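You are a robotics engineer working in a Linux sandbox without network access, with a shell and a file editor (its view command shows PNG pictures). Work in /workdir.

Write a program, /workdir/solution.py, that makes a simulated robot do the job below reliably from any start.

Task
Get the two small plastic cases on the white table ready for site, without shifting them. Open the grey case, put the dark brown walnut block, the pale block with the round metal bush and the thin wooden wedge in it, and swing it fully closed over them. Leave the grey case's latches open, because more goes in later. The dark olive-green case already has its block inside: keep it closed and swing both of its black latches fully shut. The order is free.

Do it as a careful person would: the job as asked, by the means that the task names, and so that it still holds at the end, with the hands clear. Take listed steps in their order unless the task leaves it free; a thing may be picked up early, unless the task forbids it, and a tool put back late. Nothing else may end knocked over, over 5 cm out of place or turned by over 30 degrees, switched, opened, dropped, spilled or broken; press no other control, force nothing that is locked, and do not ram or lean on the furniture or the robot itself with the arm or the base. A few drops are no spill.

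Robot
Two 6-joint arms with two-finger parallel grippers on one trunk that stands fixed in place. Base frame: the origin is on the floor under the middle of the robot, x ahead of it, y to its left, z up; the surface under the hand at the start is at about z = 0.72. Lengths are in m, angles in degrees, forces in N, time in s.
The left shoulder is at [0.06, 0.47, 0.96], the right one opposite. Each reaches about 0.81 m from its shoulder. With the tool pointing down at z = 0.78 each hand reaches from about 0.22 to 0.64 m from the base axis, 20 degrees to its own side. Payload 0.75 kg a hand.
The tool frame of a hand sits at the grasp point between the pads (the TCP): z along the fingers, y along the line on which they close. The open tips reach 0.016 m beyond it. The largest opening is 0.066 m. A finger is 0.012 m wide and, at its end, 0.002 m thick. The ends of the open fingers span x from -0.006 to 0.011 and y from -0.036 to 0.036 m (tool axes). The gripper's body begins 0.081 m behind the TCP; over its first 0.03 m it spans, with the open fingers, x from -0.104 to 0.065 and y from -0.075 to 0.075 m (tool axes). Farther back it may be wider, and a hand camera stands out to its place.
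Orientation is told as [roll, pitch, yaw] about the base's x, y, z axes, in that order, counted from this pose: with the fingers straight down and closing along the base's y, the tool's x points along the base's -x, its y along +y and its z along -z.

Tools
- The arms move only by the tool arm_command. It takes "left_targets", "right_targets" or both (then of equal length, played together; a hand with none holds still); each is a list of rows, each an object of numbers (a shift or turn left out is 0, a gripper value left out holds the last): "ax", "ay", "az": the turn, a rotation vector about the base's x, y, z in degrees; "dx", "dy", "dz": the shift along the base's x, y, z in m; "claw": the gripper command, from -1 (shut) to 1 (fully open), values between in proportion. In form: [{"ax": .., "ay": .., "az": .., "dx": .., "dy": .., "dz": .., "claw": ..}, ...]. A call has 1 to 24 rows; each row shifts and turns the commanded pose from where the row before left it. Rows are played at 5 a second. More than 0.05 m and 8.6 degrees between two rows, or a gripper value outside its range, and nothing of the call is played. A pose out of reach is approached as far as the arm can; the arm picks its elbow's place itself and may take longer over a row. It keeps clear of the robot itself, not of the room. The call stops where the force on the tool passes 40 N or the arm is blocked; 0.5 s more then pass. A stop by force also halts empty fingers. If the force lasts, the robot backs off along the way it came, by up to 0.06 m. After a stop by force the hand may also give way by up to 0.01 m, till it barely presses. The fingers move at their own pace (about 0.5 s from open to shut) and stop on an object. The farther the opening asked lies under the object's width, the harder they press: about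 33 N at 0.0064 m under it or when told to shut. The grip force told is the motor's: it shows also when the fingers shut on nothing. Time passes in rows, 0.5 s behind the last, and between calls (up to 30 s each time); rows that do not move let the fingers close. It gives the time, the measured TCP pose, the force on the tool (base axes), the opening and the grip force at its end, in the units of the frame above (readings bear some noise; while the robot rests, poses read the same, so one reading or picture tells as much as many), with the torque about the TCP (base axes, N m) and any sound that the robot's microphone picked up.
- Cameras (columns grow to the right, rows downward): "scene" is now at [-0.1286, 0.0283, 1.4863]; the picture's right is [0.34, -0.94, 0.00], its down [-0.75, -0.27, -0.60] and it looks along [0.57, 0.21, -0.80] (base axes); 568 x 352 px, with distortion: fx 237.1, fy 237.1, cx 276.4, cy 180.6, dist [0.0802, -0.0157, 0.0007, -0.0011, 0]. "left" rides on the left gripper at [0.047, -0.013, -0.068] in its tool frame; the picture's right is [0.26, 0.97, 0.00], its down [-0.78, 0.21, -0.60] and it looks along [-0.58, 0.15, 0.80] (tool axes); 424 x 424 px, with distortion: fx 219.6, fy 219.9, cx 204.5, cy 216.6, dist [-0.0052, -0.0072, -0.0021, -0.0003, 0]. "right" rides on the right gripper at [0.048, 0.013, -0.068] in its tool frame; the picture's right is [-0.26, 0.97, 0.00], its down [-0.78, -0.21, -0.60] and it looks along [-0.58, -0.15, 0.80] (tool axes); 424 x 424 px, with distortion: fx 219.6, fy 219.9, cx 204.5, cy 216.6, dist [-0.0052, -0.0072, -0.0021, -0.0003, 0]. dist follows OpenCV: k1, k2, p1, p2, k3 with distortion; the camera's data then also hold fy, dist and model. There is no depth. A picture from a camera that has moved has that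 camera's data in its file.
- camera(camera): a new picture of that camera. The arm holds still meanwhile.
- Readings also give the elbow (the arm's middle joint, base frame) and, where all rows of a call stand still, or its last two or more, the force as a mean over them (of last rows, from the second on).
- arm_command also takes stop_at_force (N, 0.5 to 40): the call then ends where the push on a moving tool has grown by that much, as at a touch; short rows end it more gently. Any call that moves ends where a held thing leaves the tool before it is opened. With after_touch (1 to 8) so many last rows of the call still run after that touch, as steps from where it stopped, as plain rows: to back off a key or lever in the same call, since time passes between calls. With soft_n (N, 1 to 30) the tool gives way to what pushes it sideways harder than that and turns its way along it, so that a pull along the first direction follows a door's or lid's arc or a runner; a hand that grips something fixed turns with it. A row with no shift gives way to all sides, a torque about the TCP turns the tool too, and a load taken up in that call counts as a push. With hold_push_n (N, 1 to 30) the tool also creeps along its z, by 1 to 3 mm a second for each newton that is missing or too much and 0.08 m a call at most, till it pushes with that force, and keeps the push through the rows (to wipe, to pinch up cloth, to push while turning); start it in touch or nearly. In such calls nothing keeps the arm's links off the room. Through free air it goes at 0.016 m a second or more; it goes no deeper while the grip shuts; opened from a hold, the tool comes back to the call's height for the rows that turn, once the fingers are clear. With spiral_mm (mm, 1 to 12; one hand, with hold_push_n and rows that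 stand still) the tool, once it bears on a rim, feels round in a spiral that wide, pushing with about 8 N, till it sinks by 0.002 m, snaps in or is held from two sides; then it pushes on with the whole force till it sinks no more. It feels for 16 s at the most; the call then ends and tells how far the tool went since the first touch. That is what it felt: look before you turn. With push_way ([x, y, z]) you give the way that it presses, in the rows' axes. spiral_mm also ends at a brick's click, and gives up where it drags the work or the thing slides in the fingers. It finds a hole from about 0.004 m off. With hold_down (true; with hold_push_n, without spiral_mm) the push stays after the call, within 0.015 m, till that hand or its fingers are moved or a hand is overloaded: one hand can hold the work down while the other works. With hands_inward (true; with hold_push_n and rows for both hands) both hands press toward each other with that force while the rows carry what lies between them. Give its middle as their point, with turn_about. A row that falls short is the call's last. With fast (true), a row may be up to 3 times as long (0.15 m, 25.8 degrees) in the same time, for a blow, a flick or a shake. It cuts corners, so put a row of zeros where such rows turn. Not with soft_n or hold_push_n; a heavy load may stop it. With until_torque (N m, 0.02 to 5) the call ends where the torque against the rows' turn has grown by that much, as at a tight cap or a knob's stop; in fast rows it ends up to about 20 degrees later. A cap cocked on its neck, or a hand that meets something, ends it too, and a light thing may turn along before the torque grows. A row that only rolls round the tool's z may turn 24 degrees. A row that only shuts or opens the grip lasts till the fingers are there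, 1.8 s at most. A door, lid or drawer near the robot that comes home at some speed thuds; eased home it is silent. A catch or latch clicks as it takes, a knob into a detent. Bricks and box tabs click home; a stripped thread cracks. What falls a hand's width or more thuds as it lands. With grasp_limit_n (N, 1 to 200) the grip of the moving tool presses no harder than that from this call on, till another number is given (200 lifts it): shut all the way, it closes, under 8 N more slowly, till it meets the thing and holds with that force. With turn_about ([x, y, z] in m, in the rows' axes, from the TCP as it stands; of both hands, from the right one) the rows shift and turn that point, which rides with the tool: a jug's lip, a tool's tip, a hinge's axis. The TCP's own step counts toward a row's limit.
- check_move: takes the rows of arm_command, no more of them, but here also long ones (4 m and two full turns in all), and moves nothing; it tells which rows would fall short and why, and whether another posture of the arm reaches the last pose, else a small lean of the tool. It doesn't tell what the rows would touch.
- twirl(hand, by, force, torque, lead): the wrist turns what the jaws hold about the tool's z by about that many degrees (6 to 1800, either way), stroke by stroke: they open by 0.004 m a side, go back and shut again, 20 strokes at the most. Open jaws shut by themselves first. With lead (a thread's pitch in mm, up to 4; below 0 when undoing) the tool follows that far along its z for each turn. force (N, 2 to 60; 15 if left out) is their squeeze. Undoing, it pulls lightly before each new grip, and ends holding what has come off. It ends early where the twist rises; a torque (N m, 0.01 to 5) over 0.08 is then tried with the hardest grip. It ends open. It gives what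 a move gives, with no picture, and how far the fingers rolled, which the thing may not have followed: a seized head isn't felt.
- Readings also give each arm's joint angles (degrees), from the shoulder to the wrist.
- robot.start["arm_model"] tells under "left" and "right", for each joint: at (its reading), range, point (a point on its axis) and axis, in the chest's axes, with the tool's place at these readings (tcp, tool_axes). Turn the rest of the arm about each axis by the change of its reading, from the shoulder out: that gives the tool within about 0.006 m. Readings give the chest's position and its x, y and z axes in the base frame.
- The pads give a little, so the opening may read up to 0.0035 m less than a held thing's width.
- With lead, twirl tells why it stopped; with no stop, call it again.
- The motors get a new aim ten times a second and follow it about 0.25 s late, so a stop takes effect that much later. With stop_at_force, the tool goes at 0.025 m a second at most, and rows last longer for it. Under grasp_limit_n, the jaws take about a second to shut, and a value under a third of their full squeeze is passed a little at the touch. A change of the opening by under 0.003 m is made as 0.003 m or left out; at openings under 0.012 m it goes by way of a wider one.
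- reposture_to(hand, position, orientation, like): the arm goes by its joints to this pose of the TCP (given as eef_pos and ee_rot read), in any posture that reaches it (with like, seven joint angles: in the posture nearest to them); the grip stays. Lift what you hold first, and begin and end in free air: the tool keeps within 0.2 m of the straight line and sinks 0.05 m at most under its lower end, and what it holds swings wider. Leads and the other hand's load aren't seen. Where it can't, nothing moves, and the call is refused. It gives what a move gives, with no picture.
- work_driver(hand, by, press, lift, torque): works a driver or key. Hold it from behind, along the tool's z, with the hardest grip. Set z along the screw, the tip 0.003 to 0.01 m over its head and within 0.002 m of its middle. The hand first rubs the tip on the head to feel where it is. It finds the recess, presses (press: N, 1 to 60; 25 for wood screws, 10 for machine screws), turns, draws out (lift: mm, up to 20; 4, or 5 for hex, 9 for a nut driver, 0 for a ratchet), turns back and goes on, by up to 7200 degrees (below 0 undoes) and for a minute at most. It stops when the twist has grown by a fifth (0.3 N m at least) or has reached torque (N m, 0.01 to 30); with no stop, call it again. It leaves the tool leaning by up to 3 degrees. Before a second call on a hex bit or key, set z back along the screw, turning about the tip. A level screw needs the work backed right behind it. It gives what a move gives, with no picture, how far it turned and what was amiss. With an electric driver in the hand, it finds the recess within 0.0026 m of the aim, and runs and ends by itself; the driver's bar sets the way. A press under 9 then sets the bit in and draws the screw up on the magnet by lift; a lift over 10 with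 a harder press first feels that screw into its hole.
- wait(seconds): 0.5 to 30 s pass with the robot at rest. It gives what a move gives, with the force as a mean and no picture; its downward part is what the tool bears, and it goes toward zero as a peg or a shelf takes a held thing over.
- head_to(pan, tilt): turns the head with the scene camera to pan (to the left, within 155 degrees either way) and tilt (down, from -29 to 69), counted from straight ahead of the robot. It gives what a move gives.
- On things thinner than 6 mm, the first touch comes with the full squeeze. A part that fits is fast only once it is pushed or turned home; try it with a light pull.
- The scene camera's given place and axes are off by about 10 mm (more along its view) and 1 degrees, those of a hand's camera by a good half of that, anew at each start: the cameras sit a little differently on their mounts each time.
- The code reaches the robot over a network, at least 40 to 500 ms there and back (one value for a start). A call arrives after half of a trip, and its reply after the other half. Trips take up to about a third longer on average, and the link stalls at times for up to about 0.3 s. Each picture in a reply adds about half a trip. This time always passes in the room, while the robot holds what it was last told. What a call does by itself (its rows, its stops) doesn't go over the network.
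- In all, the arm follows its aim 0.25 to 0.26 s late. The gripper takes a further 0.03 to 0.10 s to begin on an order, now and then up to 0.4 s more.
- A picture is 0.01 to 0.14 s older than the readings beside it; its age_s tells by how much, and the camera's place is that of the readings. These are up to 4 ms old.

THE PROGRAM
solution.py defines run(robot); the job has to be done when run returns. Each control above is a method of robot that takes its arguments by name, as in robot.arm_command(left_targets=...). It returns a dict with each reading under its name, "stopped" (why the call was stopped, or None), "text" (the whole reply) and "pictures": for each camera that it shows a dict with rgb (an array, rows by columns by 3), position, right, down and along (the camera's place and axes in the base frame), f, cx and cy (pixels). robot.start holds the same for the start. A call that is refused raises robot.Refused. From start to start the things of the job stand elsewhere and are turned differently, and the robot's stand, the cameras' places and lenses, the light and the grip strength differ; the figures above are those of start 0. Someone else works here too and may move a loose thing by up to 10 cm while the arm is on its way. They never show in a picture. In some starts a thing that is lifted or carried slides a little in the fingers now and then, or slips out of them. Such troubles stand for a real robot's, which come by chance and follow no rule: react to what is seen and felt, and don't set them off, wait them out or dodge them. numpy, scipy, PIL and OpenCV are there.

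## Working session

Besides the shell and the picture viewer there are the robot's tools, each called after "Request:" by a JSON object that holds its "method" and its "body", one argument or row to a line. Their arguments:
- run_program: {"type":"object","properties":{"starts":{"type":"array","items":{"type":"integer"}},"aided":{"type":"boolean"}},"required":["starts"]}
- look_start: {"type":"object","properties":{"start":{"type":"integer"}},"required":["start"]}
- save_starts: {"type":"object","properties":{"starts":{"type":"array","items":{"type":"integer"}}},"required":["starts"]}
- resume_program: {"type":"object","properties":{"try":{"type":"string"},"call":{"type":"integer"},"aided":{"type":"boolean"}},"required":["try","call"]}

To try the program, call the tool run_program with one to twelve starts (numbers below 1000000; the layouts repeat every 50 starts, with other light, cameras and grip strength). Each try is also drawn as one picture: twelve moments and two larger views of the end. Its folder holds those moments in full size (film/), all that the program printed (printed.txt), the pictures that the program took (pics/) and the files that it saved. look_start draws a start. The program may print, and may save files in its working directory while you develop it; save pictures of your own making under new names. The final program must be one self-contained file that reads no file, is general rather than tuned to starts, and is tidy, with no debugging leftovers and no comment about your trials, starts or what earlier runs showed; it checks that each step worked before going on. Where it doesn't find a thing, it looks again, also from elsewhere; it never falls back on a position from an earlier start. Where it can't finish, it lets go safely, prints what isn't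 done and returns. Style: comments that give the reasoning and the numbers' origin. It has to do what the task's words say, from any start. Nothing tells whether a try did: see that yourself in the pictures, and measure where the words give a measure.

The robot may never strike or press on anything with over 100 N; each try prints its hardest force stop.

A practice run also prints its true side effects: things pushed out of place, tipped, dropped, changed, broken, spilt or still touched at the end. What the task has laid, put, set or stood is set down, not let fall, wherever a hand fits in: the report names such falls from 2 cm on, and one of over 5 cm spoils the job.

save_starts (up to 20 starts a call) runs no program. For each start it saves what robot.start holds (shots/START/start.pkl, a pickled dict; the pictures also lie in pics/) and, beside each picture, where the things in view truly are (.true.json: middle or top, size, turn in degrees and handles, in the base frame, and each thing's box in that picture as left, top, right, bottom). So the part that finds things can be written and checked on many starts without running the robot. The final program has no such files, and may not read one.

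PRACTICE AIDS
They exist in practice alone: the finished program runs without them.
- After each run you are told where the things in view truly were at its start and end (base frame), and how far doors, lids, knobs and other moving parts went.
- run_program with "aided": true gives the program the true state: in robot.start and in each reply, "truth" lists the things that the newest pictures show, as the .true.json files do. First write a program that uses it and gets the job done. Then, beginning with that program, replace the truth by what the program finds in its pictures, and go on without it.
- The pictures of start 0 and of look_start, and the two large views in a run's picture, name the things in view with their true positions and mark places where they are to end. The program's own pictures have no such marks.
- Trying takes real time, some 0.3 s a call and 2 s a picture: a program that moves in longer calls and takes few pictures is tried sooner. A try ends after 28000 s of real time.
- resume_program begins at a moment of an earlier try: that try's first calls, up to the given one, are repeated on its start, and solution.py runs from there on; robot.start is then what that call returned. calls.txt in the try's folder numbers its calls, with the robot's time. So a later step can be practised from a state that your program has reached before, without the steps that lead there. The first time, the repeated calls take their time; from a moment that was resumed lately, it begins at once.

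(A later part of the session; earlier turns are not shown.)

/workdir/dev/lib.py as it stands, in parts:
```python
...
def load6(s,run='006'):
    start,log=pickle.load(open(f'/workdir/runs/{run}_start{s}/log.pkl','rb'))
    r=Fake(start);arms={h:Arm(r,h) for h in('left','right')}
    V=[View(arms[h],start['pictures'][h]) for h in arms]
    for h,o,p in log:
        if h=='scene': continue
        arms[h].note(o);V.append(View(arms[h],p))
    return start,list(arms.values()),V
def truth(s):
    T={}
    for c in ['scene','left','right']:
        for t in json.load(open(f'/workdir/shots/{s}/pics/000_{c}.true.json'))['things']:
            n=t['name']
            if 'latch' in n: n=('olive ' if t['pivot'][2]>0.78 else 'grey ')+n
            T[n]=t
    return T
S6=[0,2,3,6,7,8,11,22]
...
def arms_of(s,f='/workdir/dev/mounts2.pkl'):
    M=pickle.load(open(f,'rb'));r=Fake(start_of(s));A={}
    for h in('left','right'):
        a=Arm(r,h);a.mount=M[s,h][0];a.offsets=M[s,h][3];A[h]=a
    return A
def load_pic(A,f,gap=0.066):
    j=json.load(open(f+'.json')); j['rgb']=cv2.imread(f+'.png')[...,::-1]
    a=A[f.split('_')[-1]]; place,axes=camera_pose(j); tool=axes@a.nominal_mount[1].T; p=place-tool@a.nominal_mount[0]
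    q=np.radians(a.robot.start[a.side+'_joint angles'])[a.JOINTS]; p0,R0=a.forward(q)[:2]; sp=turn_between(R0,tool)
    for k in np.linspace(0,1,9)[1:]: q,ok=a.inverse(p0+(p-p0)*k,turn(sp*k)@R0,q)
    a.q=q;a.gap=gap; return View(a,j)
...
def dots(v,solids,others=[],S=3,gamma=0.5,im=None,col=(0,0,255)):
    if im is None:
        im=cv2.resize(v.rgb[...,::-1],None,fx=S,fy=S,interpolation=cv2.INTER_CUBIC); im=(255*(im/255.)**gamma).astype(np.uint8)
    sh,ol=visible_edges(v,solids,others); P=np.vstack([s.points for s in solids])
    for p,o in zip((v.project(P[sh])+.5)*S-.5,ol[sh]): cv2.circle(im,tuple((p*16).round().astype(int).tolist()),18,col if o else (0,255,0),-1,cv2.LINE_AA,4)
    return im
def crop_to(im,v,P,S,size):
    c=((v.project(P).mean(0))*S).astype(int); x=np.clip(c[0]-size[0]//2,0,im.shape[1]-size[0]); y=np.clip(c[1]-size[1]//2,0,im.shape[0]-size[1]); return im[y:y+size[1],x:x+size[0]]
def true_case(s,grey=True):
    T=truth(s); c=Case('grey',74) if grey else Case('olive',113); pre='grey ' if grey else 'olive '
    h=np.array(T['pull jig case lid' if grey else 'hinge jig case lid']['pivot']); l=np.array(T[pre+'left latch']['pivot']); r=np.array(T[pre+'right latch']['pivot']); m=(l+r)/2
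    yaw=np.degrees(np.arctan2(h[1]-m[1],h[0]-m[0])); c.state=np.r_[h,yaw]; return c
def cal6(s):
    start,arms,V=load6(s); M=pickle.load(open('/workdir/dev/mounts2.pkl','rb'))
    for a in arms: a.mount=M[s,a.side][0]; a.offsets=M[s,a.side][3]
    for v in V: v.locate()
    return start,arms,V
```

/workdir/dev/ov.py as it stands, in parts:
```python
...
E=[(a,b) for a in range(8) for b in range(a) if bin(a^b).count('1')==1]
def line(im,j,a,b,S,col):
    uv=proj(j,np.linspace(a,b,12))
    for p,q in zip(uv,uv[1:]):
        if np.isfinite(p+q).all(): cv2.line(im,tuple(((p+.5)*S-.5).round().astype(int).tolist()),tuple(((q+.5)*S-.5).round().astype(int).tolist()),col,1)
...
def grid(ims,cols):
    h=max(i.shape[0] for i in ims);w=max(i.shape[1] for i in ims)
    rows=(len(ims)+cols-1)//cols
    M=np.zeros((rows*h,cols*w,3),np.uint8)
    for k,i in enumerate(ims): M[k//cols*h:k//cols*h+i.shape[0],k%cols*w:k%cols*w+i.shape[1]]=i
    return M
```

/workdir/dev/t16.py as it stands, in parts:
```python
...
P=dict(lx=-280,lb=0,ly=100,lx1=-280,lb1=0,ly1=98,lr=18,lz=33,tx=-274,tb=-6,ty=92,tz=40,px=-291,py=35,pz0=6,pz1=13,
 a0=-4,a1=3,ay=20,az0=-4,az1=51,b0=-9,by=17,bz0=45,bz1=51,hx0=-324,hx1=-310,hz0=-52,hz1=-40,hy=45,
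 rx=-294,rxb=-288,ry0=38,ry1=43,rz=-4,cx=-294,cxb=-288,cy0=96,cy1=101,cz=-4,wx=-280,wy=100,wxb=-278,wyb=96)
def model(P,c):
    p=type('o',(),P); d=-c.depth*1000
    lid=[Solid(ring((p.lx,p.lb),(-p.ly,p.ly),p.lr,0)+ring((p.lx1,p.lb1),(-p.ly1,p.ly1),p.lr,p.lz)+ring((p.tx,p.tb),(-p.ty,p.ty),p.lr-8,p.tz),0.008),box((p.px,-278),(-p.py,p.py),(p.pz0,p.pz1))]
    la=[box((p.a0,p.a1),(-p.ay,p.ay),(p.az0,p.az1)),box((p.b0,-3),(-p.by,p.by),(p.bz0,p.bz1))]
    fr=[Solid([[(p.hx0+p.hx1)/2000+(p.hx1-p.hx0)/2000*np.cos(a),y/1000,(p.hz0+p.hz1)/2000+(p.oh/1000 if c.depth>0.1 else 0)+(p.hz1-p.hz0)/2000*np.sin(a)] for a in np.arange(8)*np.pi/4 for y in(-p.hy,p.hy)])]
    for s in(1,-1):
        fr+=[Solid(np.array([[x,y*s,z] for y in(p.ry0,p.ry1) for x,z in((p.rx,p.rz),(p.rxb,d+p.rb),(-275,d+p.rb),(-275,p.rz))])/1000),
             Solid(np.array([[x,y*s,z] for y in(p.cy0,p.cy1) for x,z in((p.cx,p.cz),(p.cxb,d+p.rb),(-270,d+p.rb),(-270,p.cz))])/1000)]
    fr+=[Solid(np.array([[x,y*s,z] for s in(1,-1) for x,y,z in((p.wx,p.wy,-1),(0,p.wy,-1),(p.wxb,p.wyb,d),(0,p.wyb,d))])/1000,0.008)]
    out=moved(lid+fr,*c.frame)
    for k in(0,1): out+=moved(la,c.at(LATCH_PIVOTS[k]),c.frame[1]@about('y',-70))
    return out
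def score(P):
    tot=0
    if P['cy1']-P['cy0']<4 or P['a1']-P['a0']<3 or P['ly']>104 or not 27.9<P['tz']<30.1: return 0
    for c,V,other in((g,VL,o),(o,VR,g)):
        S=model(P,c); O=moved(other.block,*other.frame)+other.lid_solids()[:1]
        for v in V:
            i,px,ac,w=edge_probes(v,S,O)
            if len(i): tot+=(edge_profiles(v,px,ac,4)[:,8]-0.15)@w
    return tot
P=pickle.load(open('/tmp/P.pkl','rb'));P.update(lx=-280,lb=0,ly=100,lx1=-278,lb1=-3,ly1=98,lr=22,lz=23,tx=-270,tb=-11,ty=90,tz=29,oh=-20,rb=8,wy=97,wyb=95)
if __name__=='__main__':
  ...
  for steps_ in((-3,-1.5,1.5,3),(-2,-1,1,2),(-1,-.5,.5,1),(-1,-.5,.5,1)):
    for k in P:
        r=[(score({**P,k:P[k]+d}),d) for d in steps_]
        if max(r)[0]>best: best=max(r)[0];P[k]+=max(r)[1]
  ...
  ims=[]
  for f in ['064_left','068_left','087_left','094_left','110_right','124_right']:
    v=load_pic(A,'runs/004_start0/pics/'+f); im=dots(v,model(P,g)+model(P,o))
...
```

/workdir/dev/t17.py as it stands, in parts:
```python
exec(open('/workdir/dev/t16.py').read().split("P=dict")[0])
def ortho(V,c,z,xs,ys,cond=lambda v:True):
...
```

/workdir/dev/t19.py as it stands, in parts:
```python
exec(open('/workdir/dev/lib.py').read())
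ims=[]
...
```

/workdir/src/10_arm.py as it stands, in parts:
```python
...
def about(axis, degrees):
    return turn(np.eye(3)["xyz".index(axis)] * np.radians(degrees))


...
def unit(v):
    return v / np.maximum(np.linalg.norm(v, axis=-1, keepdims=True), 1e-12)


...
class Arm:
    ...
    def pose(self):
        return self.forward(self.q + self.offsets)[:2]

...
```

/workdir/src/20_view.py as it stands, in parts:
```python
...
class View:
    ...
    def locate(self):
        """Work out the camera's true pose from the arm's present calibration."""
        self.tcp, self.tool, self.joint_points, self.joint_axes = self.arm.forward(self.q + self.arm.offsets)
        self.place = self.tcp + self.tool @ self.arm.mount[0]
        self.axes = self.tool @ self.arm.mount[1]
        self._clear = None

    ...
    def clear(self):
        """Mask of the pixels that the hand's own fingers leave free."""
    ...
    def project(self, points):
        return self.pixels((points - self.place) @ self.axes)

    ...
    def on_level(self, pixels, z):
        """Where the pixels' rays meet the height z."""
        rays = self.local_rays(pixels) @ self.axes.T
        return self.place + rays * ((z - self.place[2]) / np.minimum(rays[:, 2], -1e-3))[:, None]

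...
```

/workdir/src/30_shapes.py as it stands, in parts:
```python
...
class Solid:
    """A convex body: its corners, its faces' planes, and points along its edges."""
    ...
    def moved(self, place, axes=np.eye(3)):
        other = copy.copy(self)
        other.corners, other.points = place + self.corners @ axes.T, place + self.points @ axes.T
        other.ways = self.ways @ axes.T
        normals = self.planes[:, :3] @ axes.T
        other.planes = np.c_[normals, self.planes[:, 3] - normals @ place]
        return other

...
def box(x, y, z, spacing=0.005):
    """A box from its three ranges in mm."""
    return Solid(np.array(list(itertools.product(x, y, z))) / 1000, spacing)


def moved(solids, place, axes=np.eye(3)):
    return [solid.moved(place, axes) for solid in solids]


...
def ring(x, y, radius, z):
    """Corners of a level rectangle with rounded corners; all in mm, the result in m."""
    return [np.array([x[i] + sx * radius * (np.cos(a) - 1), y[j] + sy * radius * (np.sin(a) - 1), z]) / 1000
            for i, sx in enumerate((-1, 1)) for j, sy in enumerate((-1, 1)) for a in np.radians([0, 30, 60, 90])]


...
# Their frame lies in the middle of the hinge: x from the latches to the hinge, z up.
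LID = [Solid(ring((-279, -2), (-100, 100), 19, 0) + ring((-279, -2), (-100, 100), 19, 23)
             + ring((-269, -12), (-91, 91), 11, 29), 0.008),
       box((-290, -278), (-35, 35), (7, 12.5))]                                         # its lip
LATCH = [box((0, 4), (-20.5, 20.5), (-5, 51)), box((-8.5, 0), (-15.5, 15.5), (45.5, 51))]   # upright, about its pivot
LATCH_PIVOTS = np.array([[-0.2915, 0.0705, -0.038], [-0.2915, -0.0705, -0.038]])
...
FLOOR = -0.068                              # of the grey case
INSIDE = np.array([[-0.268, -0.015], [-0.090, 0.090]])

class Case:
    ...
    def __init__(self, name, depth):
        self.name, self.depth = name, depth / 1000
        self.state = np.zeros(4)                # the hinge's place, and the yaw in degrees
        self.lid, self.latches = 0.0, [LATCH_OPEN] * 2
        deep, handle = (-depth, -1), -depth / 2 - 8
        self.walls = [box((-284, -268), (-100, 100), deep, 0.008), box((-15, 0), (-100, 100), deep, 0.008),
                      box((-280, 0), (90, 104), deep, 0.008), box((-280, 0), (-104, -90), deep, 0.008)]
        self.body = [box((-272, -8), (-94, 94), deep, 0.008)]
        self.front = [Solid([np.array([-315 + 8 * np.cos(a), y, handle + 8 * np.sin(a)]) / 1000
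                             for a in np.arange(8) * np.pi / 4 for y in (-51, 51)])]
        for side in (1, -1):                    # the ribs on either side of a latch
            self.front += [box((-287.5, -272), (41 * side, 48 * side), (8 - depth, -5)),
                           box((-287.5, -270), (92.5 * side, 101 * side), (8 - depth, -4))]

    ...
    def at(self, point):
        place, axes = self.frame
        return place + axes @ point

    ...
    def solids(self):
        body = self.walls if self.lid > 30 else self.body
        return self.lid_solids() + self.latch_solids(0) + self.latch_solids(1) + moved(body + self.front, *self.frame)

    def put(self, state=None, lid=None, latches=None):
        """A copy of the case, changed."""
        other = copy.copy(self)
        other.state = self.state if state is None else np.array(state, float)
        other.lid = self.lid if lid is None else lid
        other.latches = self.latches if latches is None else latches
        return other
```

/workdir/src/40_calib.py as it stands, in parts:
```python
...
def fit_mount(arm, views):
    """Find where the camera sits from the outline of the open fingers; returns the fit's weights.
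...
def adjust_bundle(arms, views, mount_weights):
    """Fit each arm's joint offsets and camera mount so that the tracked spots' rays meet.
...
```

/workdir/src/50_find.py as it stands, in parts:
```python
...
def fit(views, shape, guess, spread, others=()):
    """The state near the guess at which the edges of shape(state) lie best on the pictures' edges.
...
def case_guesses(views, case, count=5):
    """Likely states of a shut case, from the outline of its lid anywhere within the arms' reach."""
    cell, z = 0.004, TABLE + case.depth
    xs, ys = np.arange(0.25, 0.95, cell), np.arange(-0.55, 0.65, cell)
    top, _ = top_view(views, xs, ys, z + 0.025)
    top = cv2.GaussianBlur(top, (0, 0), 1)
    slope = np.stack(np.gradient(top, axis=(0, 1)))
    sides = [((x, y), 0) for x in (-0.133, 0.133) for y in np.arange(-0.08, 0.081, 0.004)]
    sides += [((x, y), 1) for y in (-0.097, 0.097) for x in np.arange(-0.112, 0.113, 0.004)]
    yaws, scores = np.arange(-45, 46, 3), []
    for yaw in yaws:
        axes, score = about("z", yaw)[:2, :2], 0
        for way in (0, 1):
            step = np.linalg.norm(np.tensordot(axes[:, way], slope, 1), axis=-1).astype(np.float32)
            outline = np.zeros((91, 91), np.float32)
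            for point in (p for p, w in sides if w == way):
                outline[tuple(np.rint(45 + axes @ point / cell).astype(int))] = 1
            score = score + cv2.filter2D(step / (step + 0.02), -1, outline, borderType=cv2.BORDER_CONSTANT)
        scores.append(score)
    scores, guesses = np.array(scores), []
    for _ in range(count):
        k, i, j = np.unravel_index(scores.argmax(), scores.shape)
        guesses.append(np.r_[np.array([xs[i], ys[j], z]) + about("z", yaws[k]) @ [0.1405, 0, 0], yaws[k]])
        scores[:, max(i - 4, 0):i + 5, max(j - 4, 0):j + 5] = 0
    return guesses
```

View /workdir/dev/m1.png

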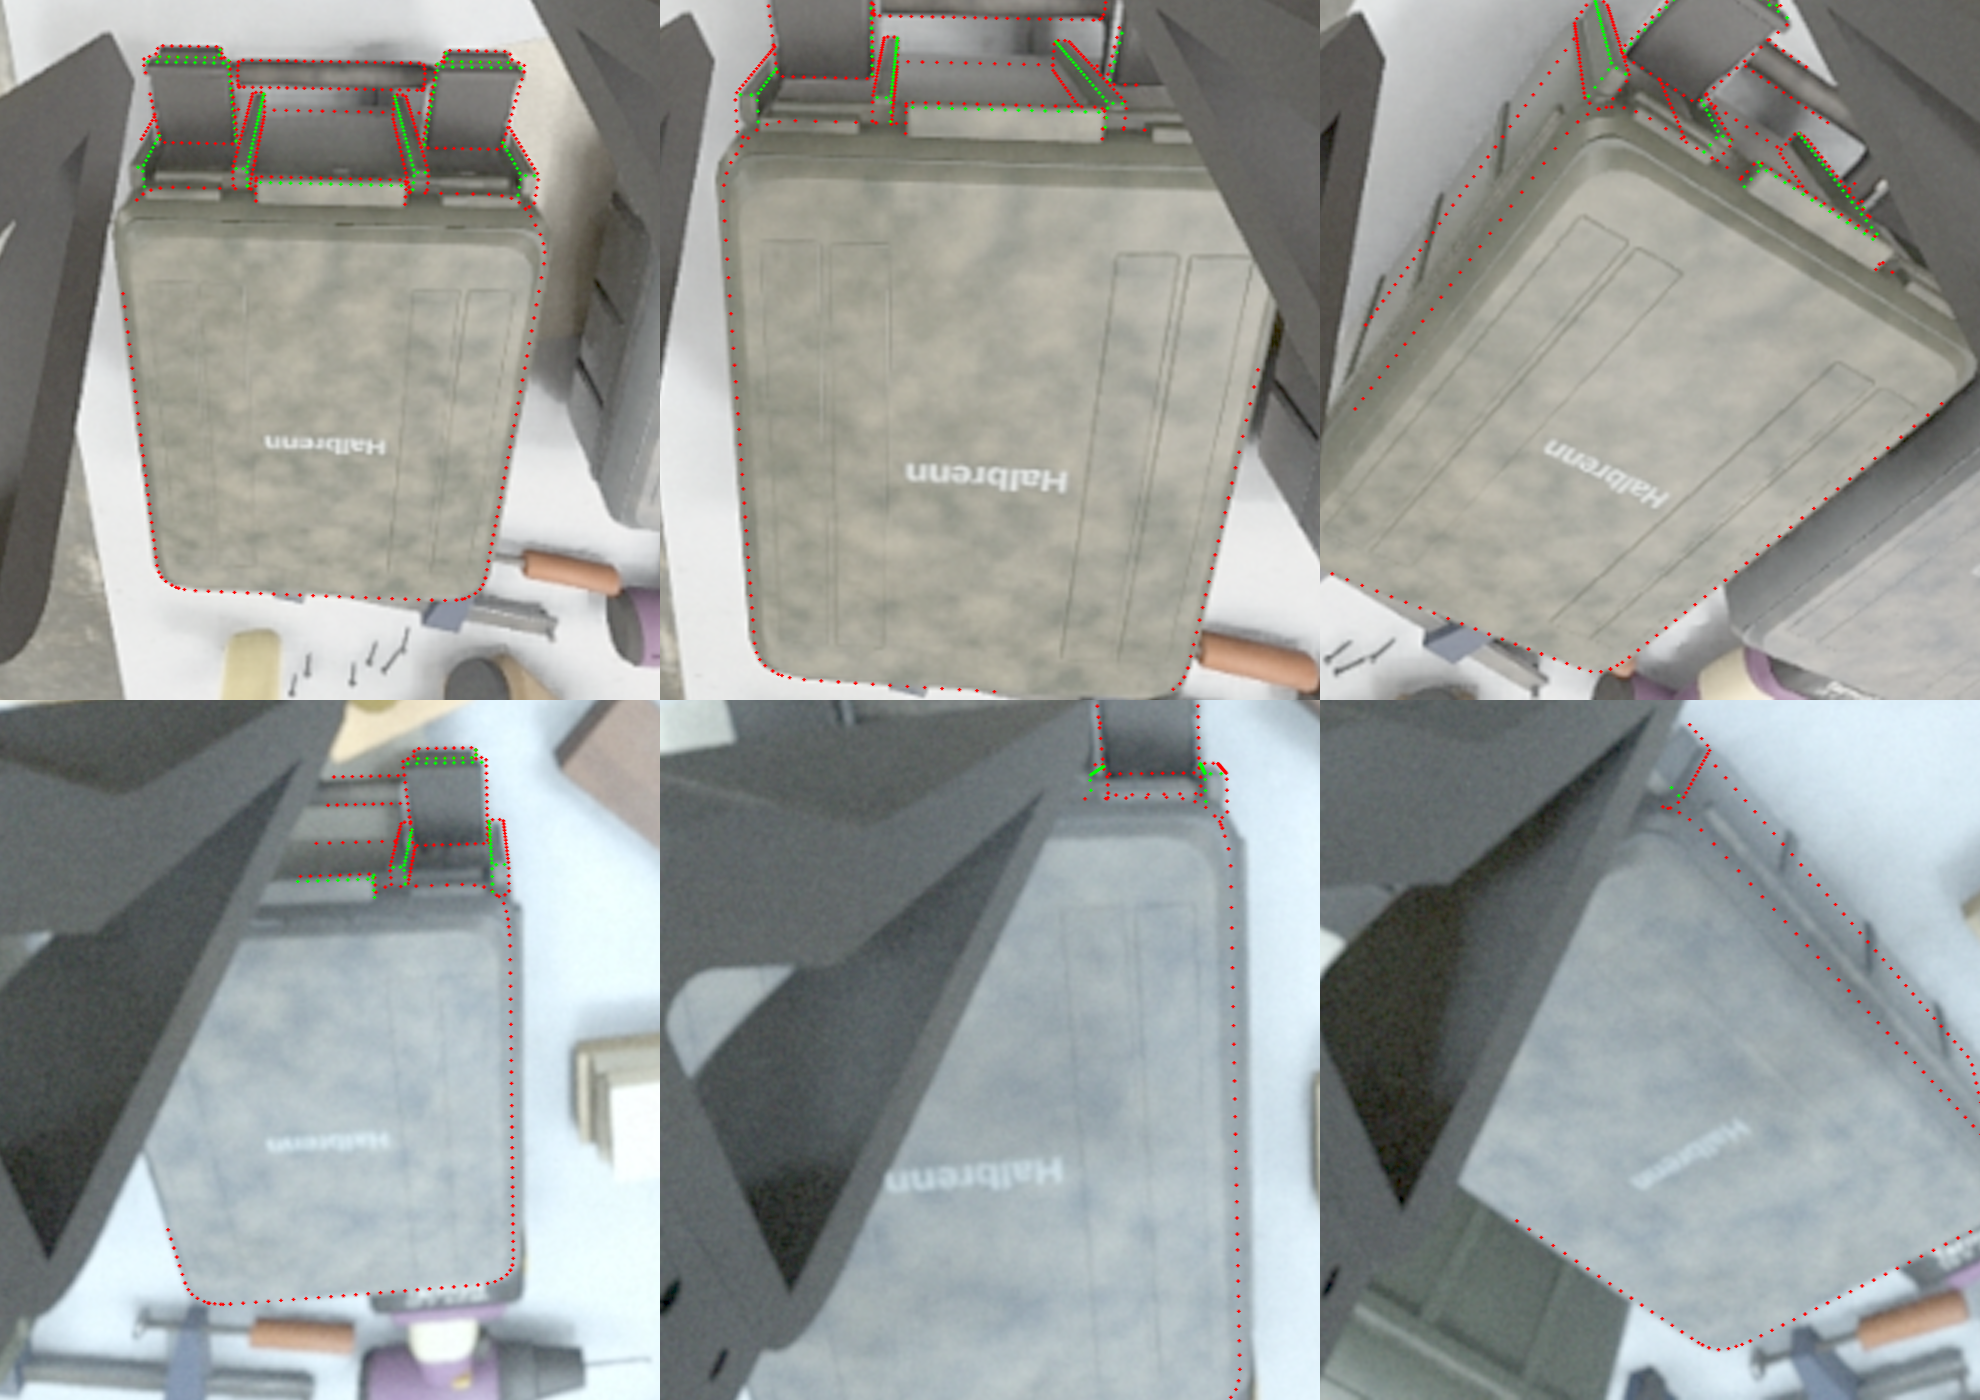

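```bash
cd /workdir; python3 - <<'E'
s=open('dev/t16.py').read()
i=s.index("P=pickle.load"); j=s.index("\n",i)
s=s[:i]+"P.update({'lx': -278.5, 'lb': -3, 'ly': 101, 'lx1': -278, 'lb1': -3, 'ly1': 101, 'lr': 19, 'lz': 23, 'tx': -268.5, 'tb': -12.5, 'ty': 91.5, 'tz': 29, 'px': -290.0, 'py': 35, 'pz0': 7, 'pz1': 12.5, 'a0': 0.5, 'a1': 4.0, 'ay': 20.5, 'az0': -5.0, 'az1': 51, 'b0': -8.5, 'by': 15.5, 'bz0': 45.5, 'bz1': 51, 'hx0': -323, 'hx1': -306.5, 'hz0': -49.0, 'hz1': -37.5, 'hy': 51, 'rx': -287.5, 'rxb': -287.0, 'ry0': 41.0, 'ry1': 48.0, 'rz': -5, 'cx': -287.5, 'cxb': -286.5, 'cy0': 92.5, 'cy1': 101, 'cz': -4, 'wx': -271.5, 'wy': 97, 'wxb': -272.5, 'wyb': 95, 'oh': -23, 'rb': 8},sx0=-262,sx1=-18,sy=105,sz0=-9,sz1=-1,fx=-283,fy=88,fz0=-9,fz1=-1)"+s[j:]
s=s.replace("    out=moved(lid+fr","    fr+=[box((p.sx0,p.sx1),(-p.sy,p.sy),(p.sz0,p.sz1),0.008),box((p.fx,-270),(-p.fy,p.fy),(p.fz0,p.fz1))]\n    out=moved(lid+fr")
s=s.replace("    for k in P:\n","    for k in [k for k in P if k[0] in 'lswf' or k in('ty','tx','tb')]:\n").replace("if P['cy1']","if P['sz1']-P['sz0']<5 or P['fz1']-P['fz0']<5 or P['cy1']").replace("other.block","other.body")
s=s.replace("['064_left','068_left','087_left','094_left','110_right','124_right']","['055_left','089_left','087_left','094_left','126_right','124_right']")
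open('dev/t16.py','w').write(s)
E
python3 dev/t16.py 2>&1| tail -1
```

```text
2808 {'lx': -279.0, 'lb': 1, 'ly': 104, 'lx1': -278, 'lb1': -2, 'ly1': 102.5, 'lr': 17.5, 'lz': 21.5, 'tx': -266.0, 'tb': -13.5, 'ty': 92.5, 'tz': 29, 'px': -290.0, 'py': 35, 'pz0': 7, 'pz1': 12.5, 'a0': 0.5, 'a1': 4.0, 'ay': 20.5, 'az0': -5.0, 'az1': 51, 'b0': -8.5, 'by': 15.5, 'bz0': 45.5, 'bz1': 51, 'hx0': -323, 'hx1': -306.5, 'hz0': -49.0, 'hz1': -37.5, 'hy': 51, 'rx': -287.5, 'rxb': -287.0, 'ry0': 41.0, 'ry1': 48.0, 'rz': -5, 'cx': -287.5, 'cxb': -286.5, 'cy0': 92.5, 'cy1': 101, 'cz': -4, 'wx': -269.5, 'wy': 104, 'wxb': -273.0, 'wyb': 102, 'oh': -23, 'rb': 8, 'sx0': -258, 'sx1': -16, 'sy': 108, 'sz0': -16, 'sz1': 0.5, 'fx': -284.5, 'fy': 86.5, 'fz0': -8.5, 'fz1': -1.5}
```

View /workdir/dev/m1.png

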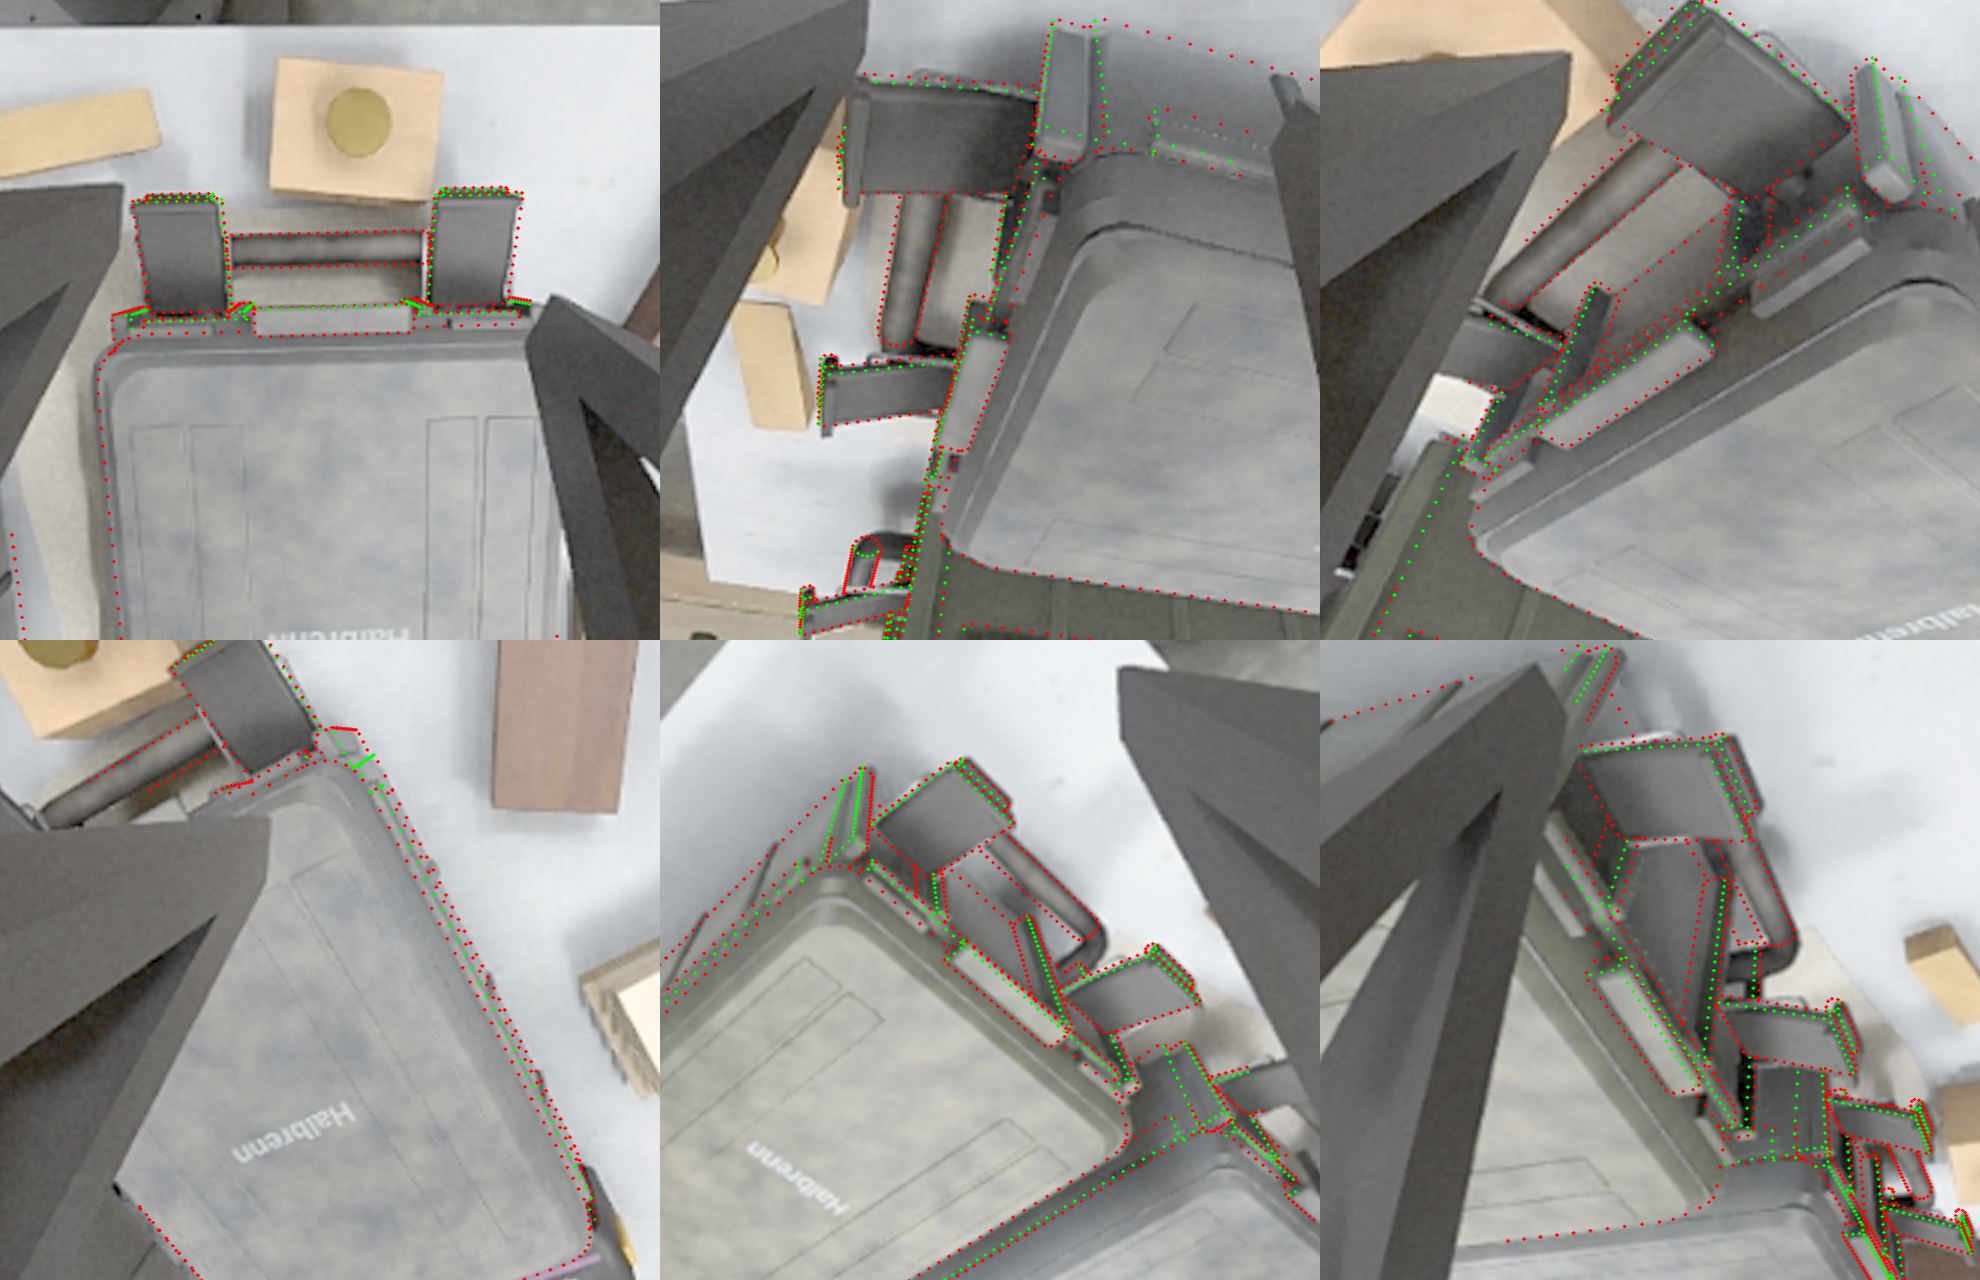

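```bash
cd /workdir; python3 - <<'E'
s=open('src/30_shapes.py').read()
s=s.replace('''ring((-279, -2), (-100, 100), 19, 0) + ring((-279, -2), (-100, 100), 19, 23)
             + ring((-269, -12), (-91, 91), 11, 29)''','''ring((-279, -1), (-104, 104), 18, 0) + ring((-278, -2), (-103, 103), 18, 22)
             + ring((-267, -13), (-92.5, 92.5), 10, 29)''')
s=s.replace("self.body = [box((-272, -8), (-94, 94), deep, 0.008)]","self.body = [box((-273, -7), (-102, 102), deep, 0.008), box((-258, -18), (-108, 108), (-9, -1), 0.008),\n                     box((-284.5, -272), (-87, 87), (-9, -1))]")
open('src/30_shapes.py','w').write(s)
s=open('src/50_find.py').read()
s=s.replace("for y in (-0.097, 0.097)","for y in (-0.102, 0.102)")
open('src/50_find.py','w').write(s)
E
cat > dev/t20.py <<'E'
exec(open('/workdir/dev/lib.py').read())
M={}
for s in S6:
    start,arms,V=load6(s)
    w=[fit_mount(a,[v for v in V if v.arm is a]) for a in arms]
    for v in V: v.locate()
    r=adjust_bundle(arms,V,w)
    for a in arms: M[s,a.side]=(a.mount,None,None,a.offsets)
    out=[]
    for grey in (True,False):
        c=true_case(s,grey); 
        for a in arms:
            W=[v for v in V if v.arm is a]
            st,q=fit(W,lambda st:c.put(st).solids(),c.state+[0.004,-0.005,0,2],[0.006,0.006,0.002,2])
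            st,q=fit(W,lambda st:c.put(st).solids(),st,[0.003,0.003,0.002,1])
            e=c.put(st).at([-0.29,0,0])-c.at([-0.29,0,0]); rad=unit((c.at([-0.29,0,0])-a.points[0])*[1,1,0])
            out.append(f"{c.name[0]}{a.side[0]} {(e*1000).round(1)} rad {e@rad*1000:.1f} yaw {st[3]-c.state[3]:.1f} q{q:.2f}")
    print(s,round(r[0],2),' | '.join(out))
pickle.dump(M,open('dev/mounts3.pkl','wb'))
E
python3 dev/t20.py
```

```text
0 0.94 gl [-0.5 -0.6 -0.3] rad -0.1 yaw -0.2 q0.65 | gr [ 1.2  0.2 -0.8] rad 0.7 yaw -0.6 q0.40 | ol [ 0.4 -2.3 -1.3] rad 2.1 yaw 0.0 q0.55 | or [-0.8 -0.9 -0. ] rad -1.2 yaw -0.5 q0.59
2 0.94 gl [-1.4 -2.5 -1.1] rad 0.3 yaw -0.2 q0.58 | gr [-0.5 -2.5 -2.3] rad -2.4 yaw -0.8 q0.48 | ol [-1.7 -3.5 -0. ] rad 1.8 yaw -0.4 q0.52 | or [-3.7 -2.1  0.8] rad -4.1 yaw -0.6 q0.59
3 0.94 gl [-1.9 -2.  -1.5] rad -0.3 yaw 0.1 q0.58 | gr [-1.9 -3.4 -1.2] rad -3.9 yaw -0.5 q0.47 | ol [-2.5 -1.8 -1.1] rad 0.2 yaw -0.1 q0.48 | or [-3.8 -3.  -1. ] rad -4.8 yaw -0.3 q0.57
6 0.92 gl [-2.6  2.  -2.5] rad -3.2 yaw 0.5 q0.63 | gr [-1.7  1.2 -1.2] rad 0.4 yaw -0.1 q0.47 | ol [-1.4  2.3 -1.1] rad -2.7 yaw 0.4 q0.52 | or [-1.9  1.4 -0.7] rad -0.3 yaw 0.0 q0.57
7 0.92 gl [ 2.7  3.5 -1.9] rad -0.2 yaw 0.7 q0.59 | gr [ 3.   2.8 -1.7] rad 3.9 yaw 0.2 q0.43 | ol [ 6.2  1.2 -1.9] rad 2.4 yaw 0.7 q0.50 | or [ 5.   2.5 -1.1] rad 5.4 yaw 0.4 q0.52
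8 0.92 gl [-5.1  3.  -2.5] rad -5.9 yaw 0.6 q0.58 | gr [-3.4  1.8 -3. ] rad 0.1 yaw -0.6 q0.46 | ol [-3.1  1.8 -2.9] rad -3.2 yaw 0.5 q0.49 | or [-3.   1.3 -2.7] rad -1.1 yaw 0.1 q0.56
11 0.91 gl [-4.7  0.1 -2.6] rad -3.7 yaw 0.4 q0.58 | gr [-1.2  1.9 -4.8] rad 1.2 yaw -0.9 q0.48 | ol [-2.5 -0.5 -3.6] rad -0.8 yaw 0.4 q0.46 | or [-3.2  0.4 -3.1] rad -1.9 yaw 0.0 q0.59
22 0.89 gl [-4.1  0.2 -0. ] rad -3.2 yaw 0.0 q0.56 | gr [-4.2 -0.4  0.4] rad -2.5 yaw -0.5 q0.48 | ol [-6.6  0.9  2. ] rad -4.3 yaw -0.6 q0.47 | or [-6.  -0.8  1.9] rad -5.1 yaw -0.1 q0.57
```

```bash
cd /workdir; cp dev/mounts3.pkl dev/mounts2.pkl; cat >> src/30_shapes.py <<'E'


def disc(radius, z):
    return Solid([np.array([radius * np.cos(a), radius * np.sin(a), h]) / 1000
                  for a in np.arange(12) * np.pi / 6 for h in z])


class Piece:
    """One of the things that go into the case. Its frame lies in its middle: x along it, z up."""

    def __init__(self, name, colour, size, shape=None):
        self.name, self.colour, self.size = name, colour, np.array(size) / 1000
        self.shape = shape or [box(*[(-side / 2, side / 2) for side in size])]
        self.pose = None

    def solids(self, pose=None):
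        return moved(self.shape, *(pose or self.pose))


def pieces():
    wedge = Solid(np.array([[x, y, z] for x, top in ((-45, 9), (45, -6)) for y in (-15, 15) for z in (-9, top)]) / 1000)
    return [Piece("walnut block", "dark", (130, 60, 40)),
            Piece("bushed block", "pale", (80, 60, 40),
                  [box((-40, 40), (-30, 30), (-20, 20)), disc(15, (39, 44)), disc(10, (20, 39))]),
            Piece("wedge", "pale", (90, 30, 18), [wedge])]
E
cat >> dev/lib.py <<'E'
TN=['rough walnut block','bushed block','oak wedge']
def true_pieces(s):
    T=truth(s); P=pieces()
    for p,n in zip(P,TN): p.pose=(np.array(T[n]['centre']),about('z',T[n]['yaw']))
    return P
E
cat > dev/t21.py <<'E'
exec(open('/workdir/dev/lib.py').read())
A=arms_of(0); P=true_pieces(0); ims=[]
for f,k in [('003_start0/pics/028_right',2),('004_start0/pics/128_right',2),('004_start0/pics/077_left',2),('004_start0/pics/085_left',2),('004_start0/pics/077_left',1),('004_start0/pics/089_left',1),('004_start0/pics/087_left',1),('004_start0/pics/059_left',1)]:
    v=load_pic(A,'runs/'+f); ims.append(crop_to(dots(v,P[k].solids(),S=4,gamma=0.8),v,P[k].pose[0][None],4,(440,400)))
cv2.imwrite('dev/m1.png',grid(ims,4))
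E
python3 dev/t21.py
```

```text
(no output)
```

View /workdir/dev/m1.png

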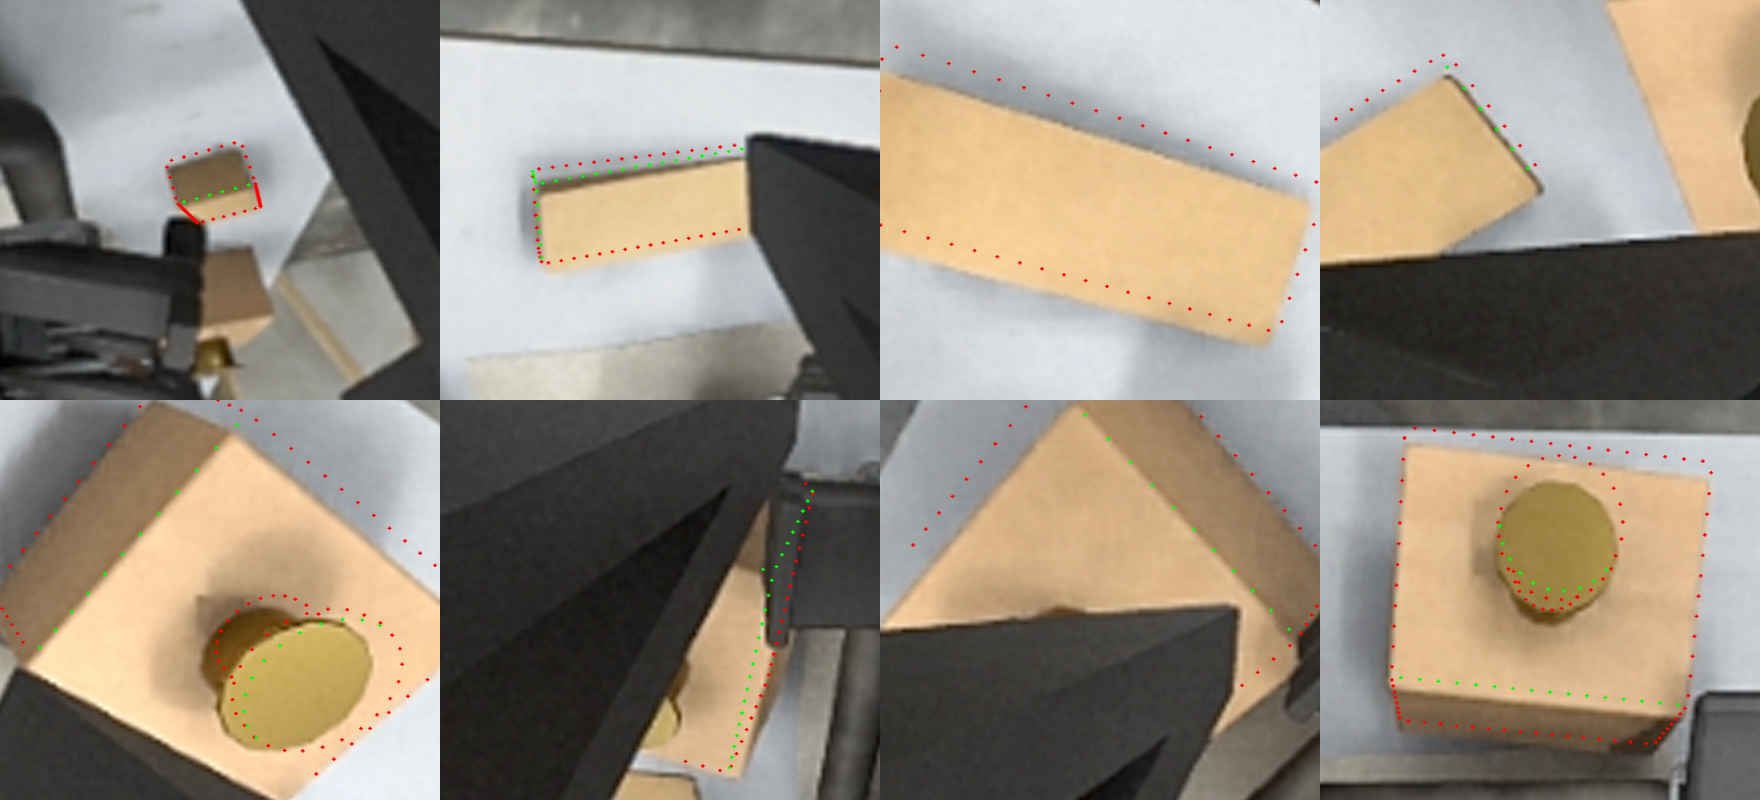

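```bash
cd /workdir; cat > dev/t22.py <<'E'
exec(open('/workdir/dev/lib.py').read())
D=[]
for s in S6:
    start,arms,V=cal6(s); W=[v for v in V if v.arm.side=='left']; c=true_case(s); o=true_case(s,False); P=true_pieces(s)
    st,q=fit(W,lambda st:c.put(st).solids(),c.state,[0.004,0.004,0.002,1]); g=c.put(st); ec=(g.at([-0.29,0,0])-c.at([-0.29,0,0]))*1000
    out=[];E=[]
    for p in P:
        best=None
        for fl in((0,180) if p.name=='wedge' else (0,)):
            x,q=fit(W,lambda x:p.solids((x[:3],about('z',x[3]+fl)@p.pose[1])),np.r_[p.pose[0],0],[0.004,0.004,0.002,2],g.solids()+[y for r in P if r is not p for y in r.solids()])
            if best is None or q>best[1]: best=(x,q,fl)
        x,q,fl=best; e=(x[:3]-p.pose[0])*1000; E.append(e); out.append(f"{e.round(1)} {x[3]:.1f} q{q:.2f} {fl or ''}")
    D.append(ec-np.mean(E,0)); print(s,ec.round(1),' | '.join(out))
print(np.mean(D,0),np.std(D,0))
E
python3 dev/t22.py
```

```text
0 [-0.4 -1.  -0.2] [4.5 0.3 0.7] -0.2 q0.81  | [ 3.2 -0.4 -1.4] -0.1 q0.65  | [ 3.3 -0.9 -0.3] 0.8 q0.60 
2 [-1.6 -2.7 -0.7] [ 4.3 -2.4 -0.9] -0.2 q0.73  | [ 2.5 -1.3 -2. ] -0.4 q0.58  | [ 1.3 -2.3 -0.9] -1.0 q0.57 
3 [-1.8 -2.1 -1.9] [ 1.9 -1.5 -1.2] -0.1 q0.66  | [ 1.2 -1.5 -2.1] 0.3 q0.53  | [ 1.2 -2.1 -2.1] -0.1 q0.51 
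6 [-2.7  2.  -1.9] [-0.3  1.9 -1.5] 0.5 q0.76  | [ 0.2  1.6 -2.4] 0.6 q0.61  | [ 0.9  0.6 -1.4] 0.4 q0.61 
7 [ 2.1  3.6 -1.3] [ 3.7  3.7 -0.5] 0.7 q0.77  | [ 4.2  3.1 -1.5] 0.9 q0.60  | [ 6.3  2.8 -1.3] 0.5 q0.57 
8 [-5.   2.9 -2. ] [-2.   3.  -0.9] 0.1 q0.72  | [-1.9  2.8 -2.1] -0.2 q0.56  | [-1.   2.7 -0.9] -0.3 q0.51 
11 [-4.5  0.1 -2.1] [-1.8  0.4 -0.4] 0.1 q0.74  | [-1.   0.2 -1.7] 0.4 q0.55  | [-0.7  0.1 -1.3] 0.2 q0.50 
22 [-4.4  0.3  0.3] [-0.   0.2 -0.3] 0.0 q0.72  | [-0.3 -0.3 -0.9] -0.3 q0.58  | [-0.8 -0.5 -0.3] -0.3 q0.51 
[-3.50186412 -0.05728422 -0.09664635] [0.53762193 0.49710978 0.53656276]
```

```bash
cd /workdir; python3 - <<'E'
s=open('src/30_shapes.py').read()
for a,b in [("ring((-279, -1), (-104","ring((-282.5, -4.5), (-104"),("ring((-278, -2), (-103","ring((-281.5, -5.5), (-103"),("ring((-267, -13)","ring((-270.5, -16.5)"),
 ("box((-290, -278), (-35","box((-293.5, -281.5), (-35"),("box((0, 4), (-20.5, 20.5), (-5, 51)), box((-8.5, 0), (-15.5, 15.5), (45.5, 51))","box((-1, 3), (-20.5, 20.5), (-2, 54)), box((-9.5, -1), (-15.5, 15.5), (49, 54))"),
 ("box((-273, -7)","box((-277, -10)"),("box((-258, -18)","box((-262, -22)"),("box((-284.5, -272)","box((-288, -276)"),("-315 + 8","-318.5 + 8"),("box((-287.5, -272)","box((-291, -276)"),("box((-287.5, -270)","box((-291, -274)"),
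 ("box((-284, -268), (-100, 100), deep, 0.008), box((-15, 0)","box((-286, -272), (-100, 100), deep, 0.008), box((-15, -3)"),("(90, 104)","(94, 108)"),("(-104, -90)","(-108, -94)"),("[[-0.268, -0.015], [-0.090, 0.090]]","[[-0.272, -0.015], [-0.094, 0.094]]"),
 ("disc(15, (39, 44)), disc(10, (20, 39))","disc(14, (41, 44)), disc(10, (20, 41))")]:
    assert a in s,a; s=s.replace(a,b)
open('src/30_shapes.py','w').write(s)
E
sed -i 's/\[0.1405, 0, 0\]/[0.1435, 0, 0]/' src/50_find.py
cat > dev/t23.py <<'E'
exec(open('/workdir/dev/lib.py').read())
ims=[]
for s in S6:
  start,arms,V=cal6(s); P=true_pieces(s); C=true_case(s).solids()+true_case(s,False).solids()
  for a in arms[:1]:
    W=[v for v in V if v.arm is a]
    L=[np.log(cv2.GaussianBlur(v.rgb.astype(np.float32),(0,0),1)+4) for v in W]
    wh=np.median([np.median(l[(l.sum(-1)>np.percentile(l.sum(-1),80))],0) for l in L],0); print(s,np.exp(wh).round())
    im=np.full((440,440,3),255,np.uint8); pts={}
    for v,l in zip(W,L):
        l=l-wh; f=np.stack([l[...,0]-l[...,1],l[...,1]-l[...,2],l[...,1]],-1); rest=v.clear.copy()
        for k,p in enumerate(P):
            m=np.zeros((424,424),np.uint8); cv2.fillConvexPoly(m,cv2.convexHull(v.project(p.solids()[0].corners).astype(np.int32)),1)
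            rest[cv2.dilate(m,np.ones((15,15)))>0]=0
            m=cv2.erode(m,np.ones((9,9)))*v.clear
            for c in C: cv2.fillConvexPoly(m,cv2.convexHull(v.project(c.corners).astype(np.int32)),0)
            pts.setdefault(k,[]).append(f[m>0][::7])
        g=v.on_level(np.argwhere(rest)[:,::-1],0.74); ok=(g[:,0]>0.2)&(g[:,0]<0.55)&(np.abs(g[:,1]-0.2)<0.4)
        pts.setdefault(3,[]).append(f[rest>0][ok][::20])
    for k,col in((3,(150,150,150)),(0,(0,0,200)),(1,(0,170,0)),(2,(255,0,0))):
        F=np.vstack(pts[k]); 
        if k<3: print('   ',k,np.percentile(F,[3,50,97],axis=0).T.round(2).tolist())
        u=((F[:,:2]+0.2)*400).astype(int).clip(0,439); im[439-u[:,1],u[:,0]]=col
    for t in np.arange(0,0.9,0.2): cv2.line(im,(int((t+.2)*400),0),(int((t+.2)*400),439),(200,200,200)); cv2.line(im,(0,439-int((t+.2)*400)),(439,439-int((t+.2)*400)),(200,200,200))
    ims.append(im)
cv2.imwrite('dev/m1.png',grid(ims,4))
E
python3 dev/t23.py
```

```text
0 [212. 213. 217.]
    0 [[0.2, 0.25, 0.32], [0.12, 0.17, 0.23], [-1.96, -0.78, -0.58]]
    1 [[0.17, 0.23, 0.27], [0.29, 0.34, 0.79], [-0.98, -0.23, -0.03]]
    2 [[0.19, 0.22, 0.23], [0.34, 0.42, 0.45], [-0.44, -0.21, -0.1]]
2 [205. 214. 219.]
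    0 [[0.22, 0.26, 0.33], [0.13, 0.17, 0.25], [-1.96, -0.82, -0.63]]
    1 [[0.2, 0.23, 0.27], [0.3, 0.34, 0.78], [-0.97, -0.26, -0.03]]
    2 [[0.21, 0.23, 0.24], [0.39, 0.43, 0.46], [-0.84, -0.28, -0.11]]
3 [226. 226. 229.]
    0 [[0.21, 0.25, 0.35], [0.13, 0.16, 0.26], [-1.77, -0.77, -0.64]]
    1 [[0.15, 0.22, 0.26], [0.29, 0.33, 0.78], [-1.1, -0.29, -0.03]]
    2 [[0.2, 0.21, 0.22], [0.37, 0.4, 0.43], [-0.39, -0.29, -0.15]]
6 [198. 202. 206.]
    0 [[0.22, 0.25, 0.33], [0.15, 0.18, 0.26], [-1.92, -0.73, -0.66]]
    1 [[0.18, 0.23, 0.27], [0.31, 0.35, 0.82], [-1.12, -0.28, -0.03]]
    2 [[0.21, 0.22, 0.23], [0.39, 0.43, 0.46], [-0.49, -0.28, -0.17]]
7 [203. 211. 216.]
    0 [[0.15, 0.24, 0.3], [0.11, 0.18, 0.25], [-1.72, -0.81, -0.66]]
    1 [[0.16, 0.21, 0.26], [0.27, 0.34, 0.81], [-1.0, -0.24, -0.01]]
    2 [[0.01, 0.2, 0.21], [0.04, 0.41, 0.44], [-0.67, -0.31, -0.2]]
8 [200. 210. 222.]
    0 [[0.11, 0.25, 0.32], [0.05, 0.16, 0.22], [-2.3, -0.83, -0.62]]
    1 [[0.2, 0.24, 0.27], [0.29, 0.34, 0.79], [-1.13, -0.29, -0.02]]
    2 [[0.22, 0.23, 0.24], [0.39, 0.41, 0.43], [-0.33, -0.17, -0.08]]
11 [196. 215. 227.]
    0 [[0.22, 0.26, 0.3], [0.14, 0.17, 0.23], [-1.63, -0.78, -0.66]]
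    1 [[0.21, 0.24, 0.27], [0.31, 0.35, 0.8], [-1.04, -0.32, -0.06]]
    2 [[0.22, 0.23, 0.24], [0.4, 0.42, 0.44], [-0.39, -0.28, -0.13]]
22 [197. 225. 242.]
    0 [[0.21, 0.25, 0.29], [0.13, 0.17, 0.21], [-1.66, -0.74, -0.55]]
    1 [[0.15, 0.23, 0.26], [0.28, 0.34, 0.78], [-0.98, -0.22, 0.07]]
    2 [[0.2, 0.21, 0.22], [0.36, 0.39, 0.42], [-0.36, -0.18, -0.03]]
```

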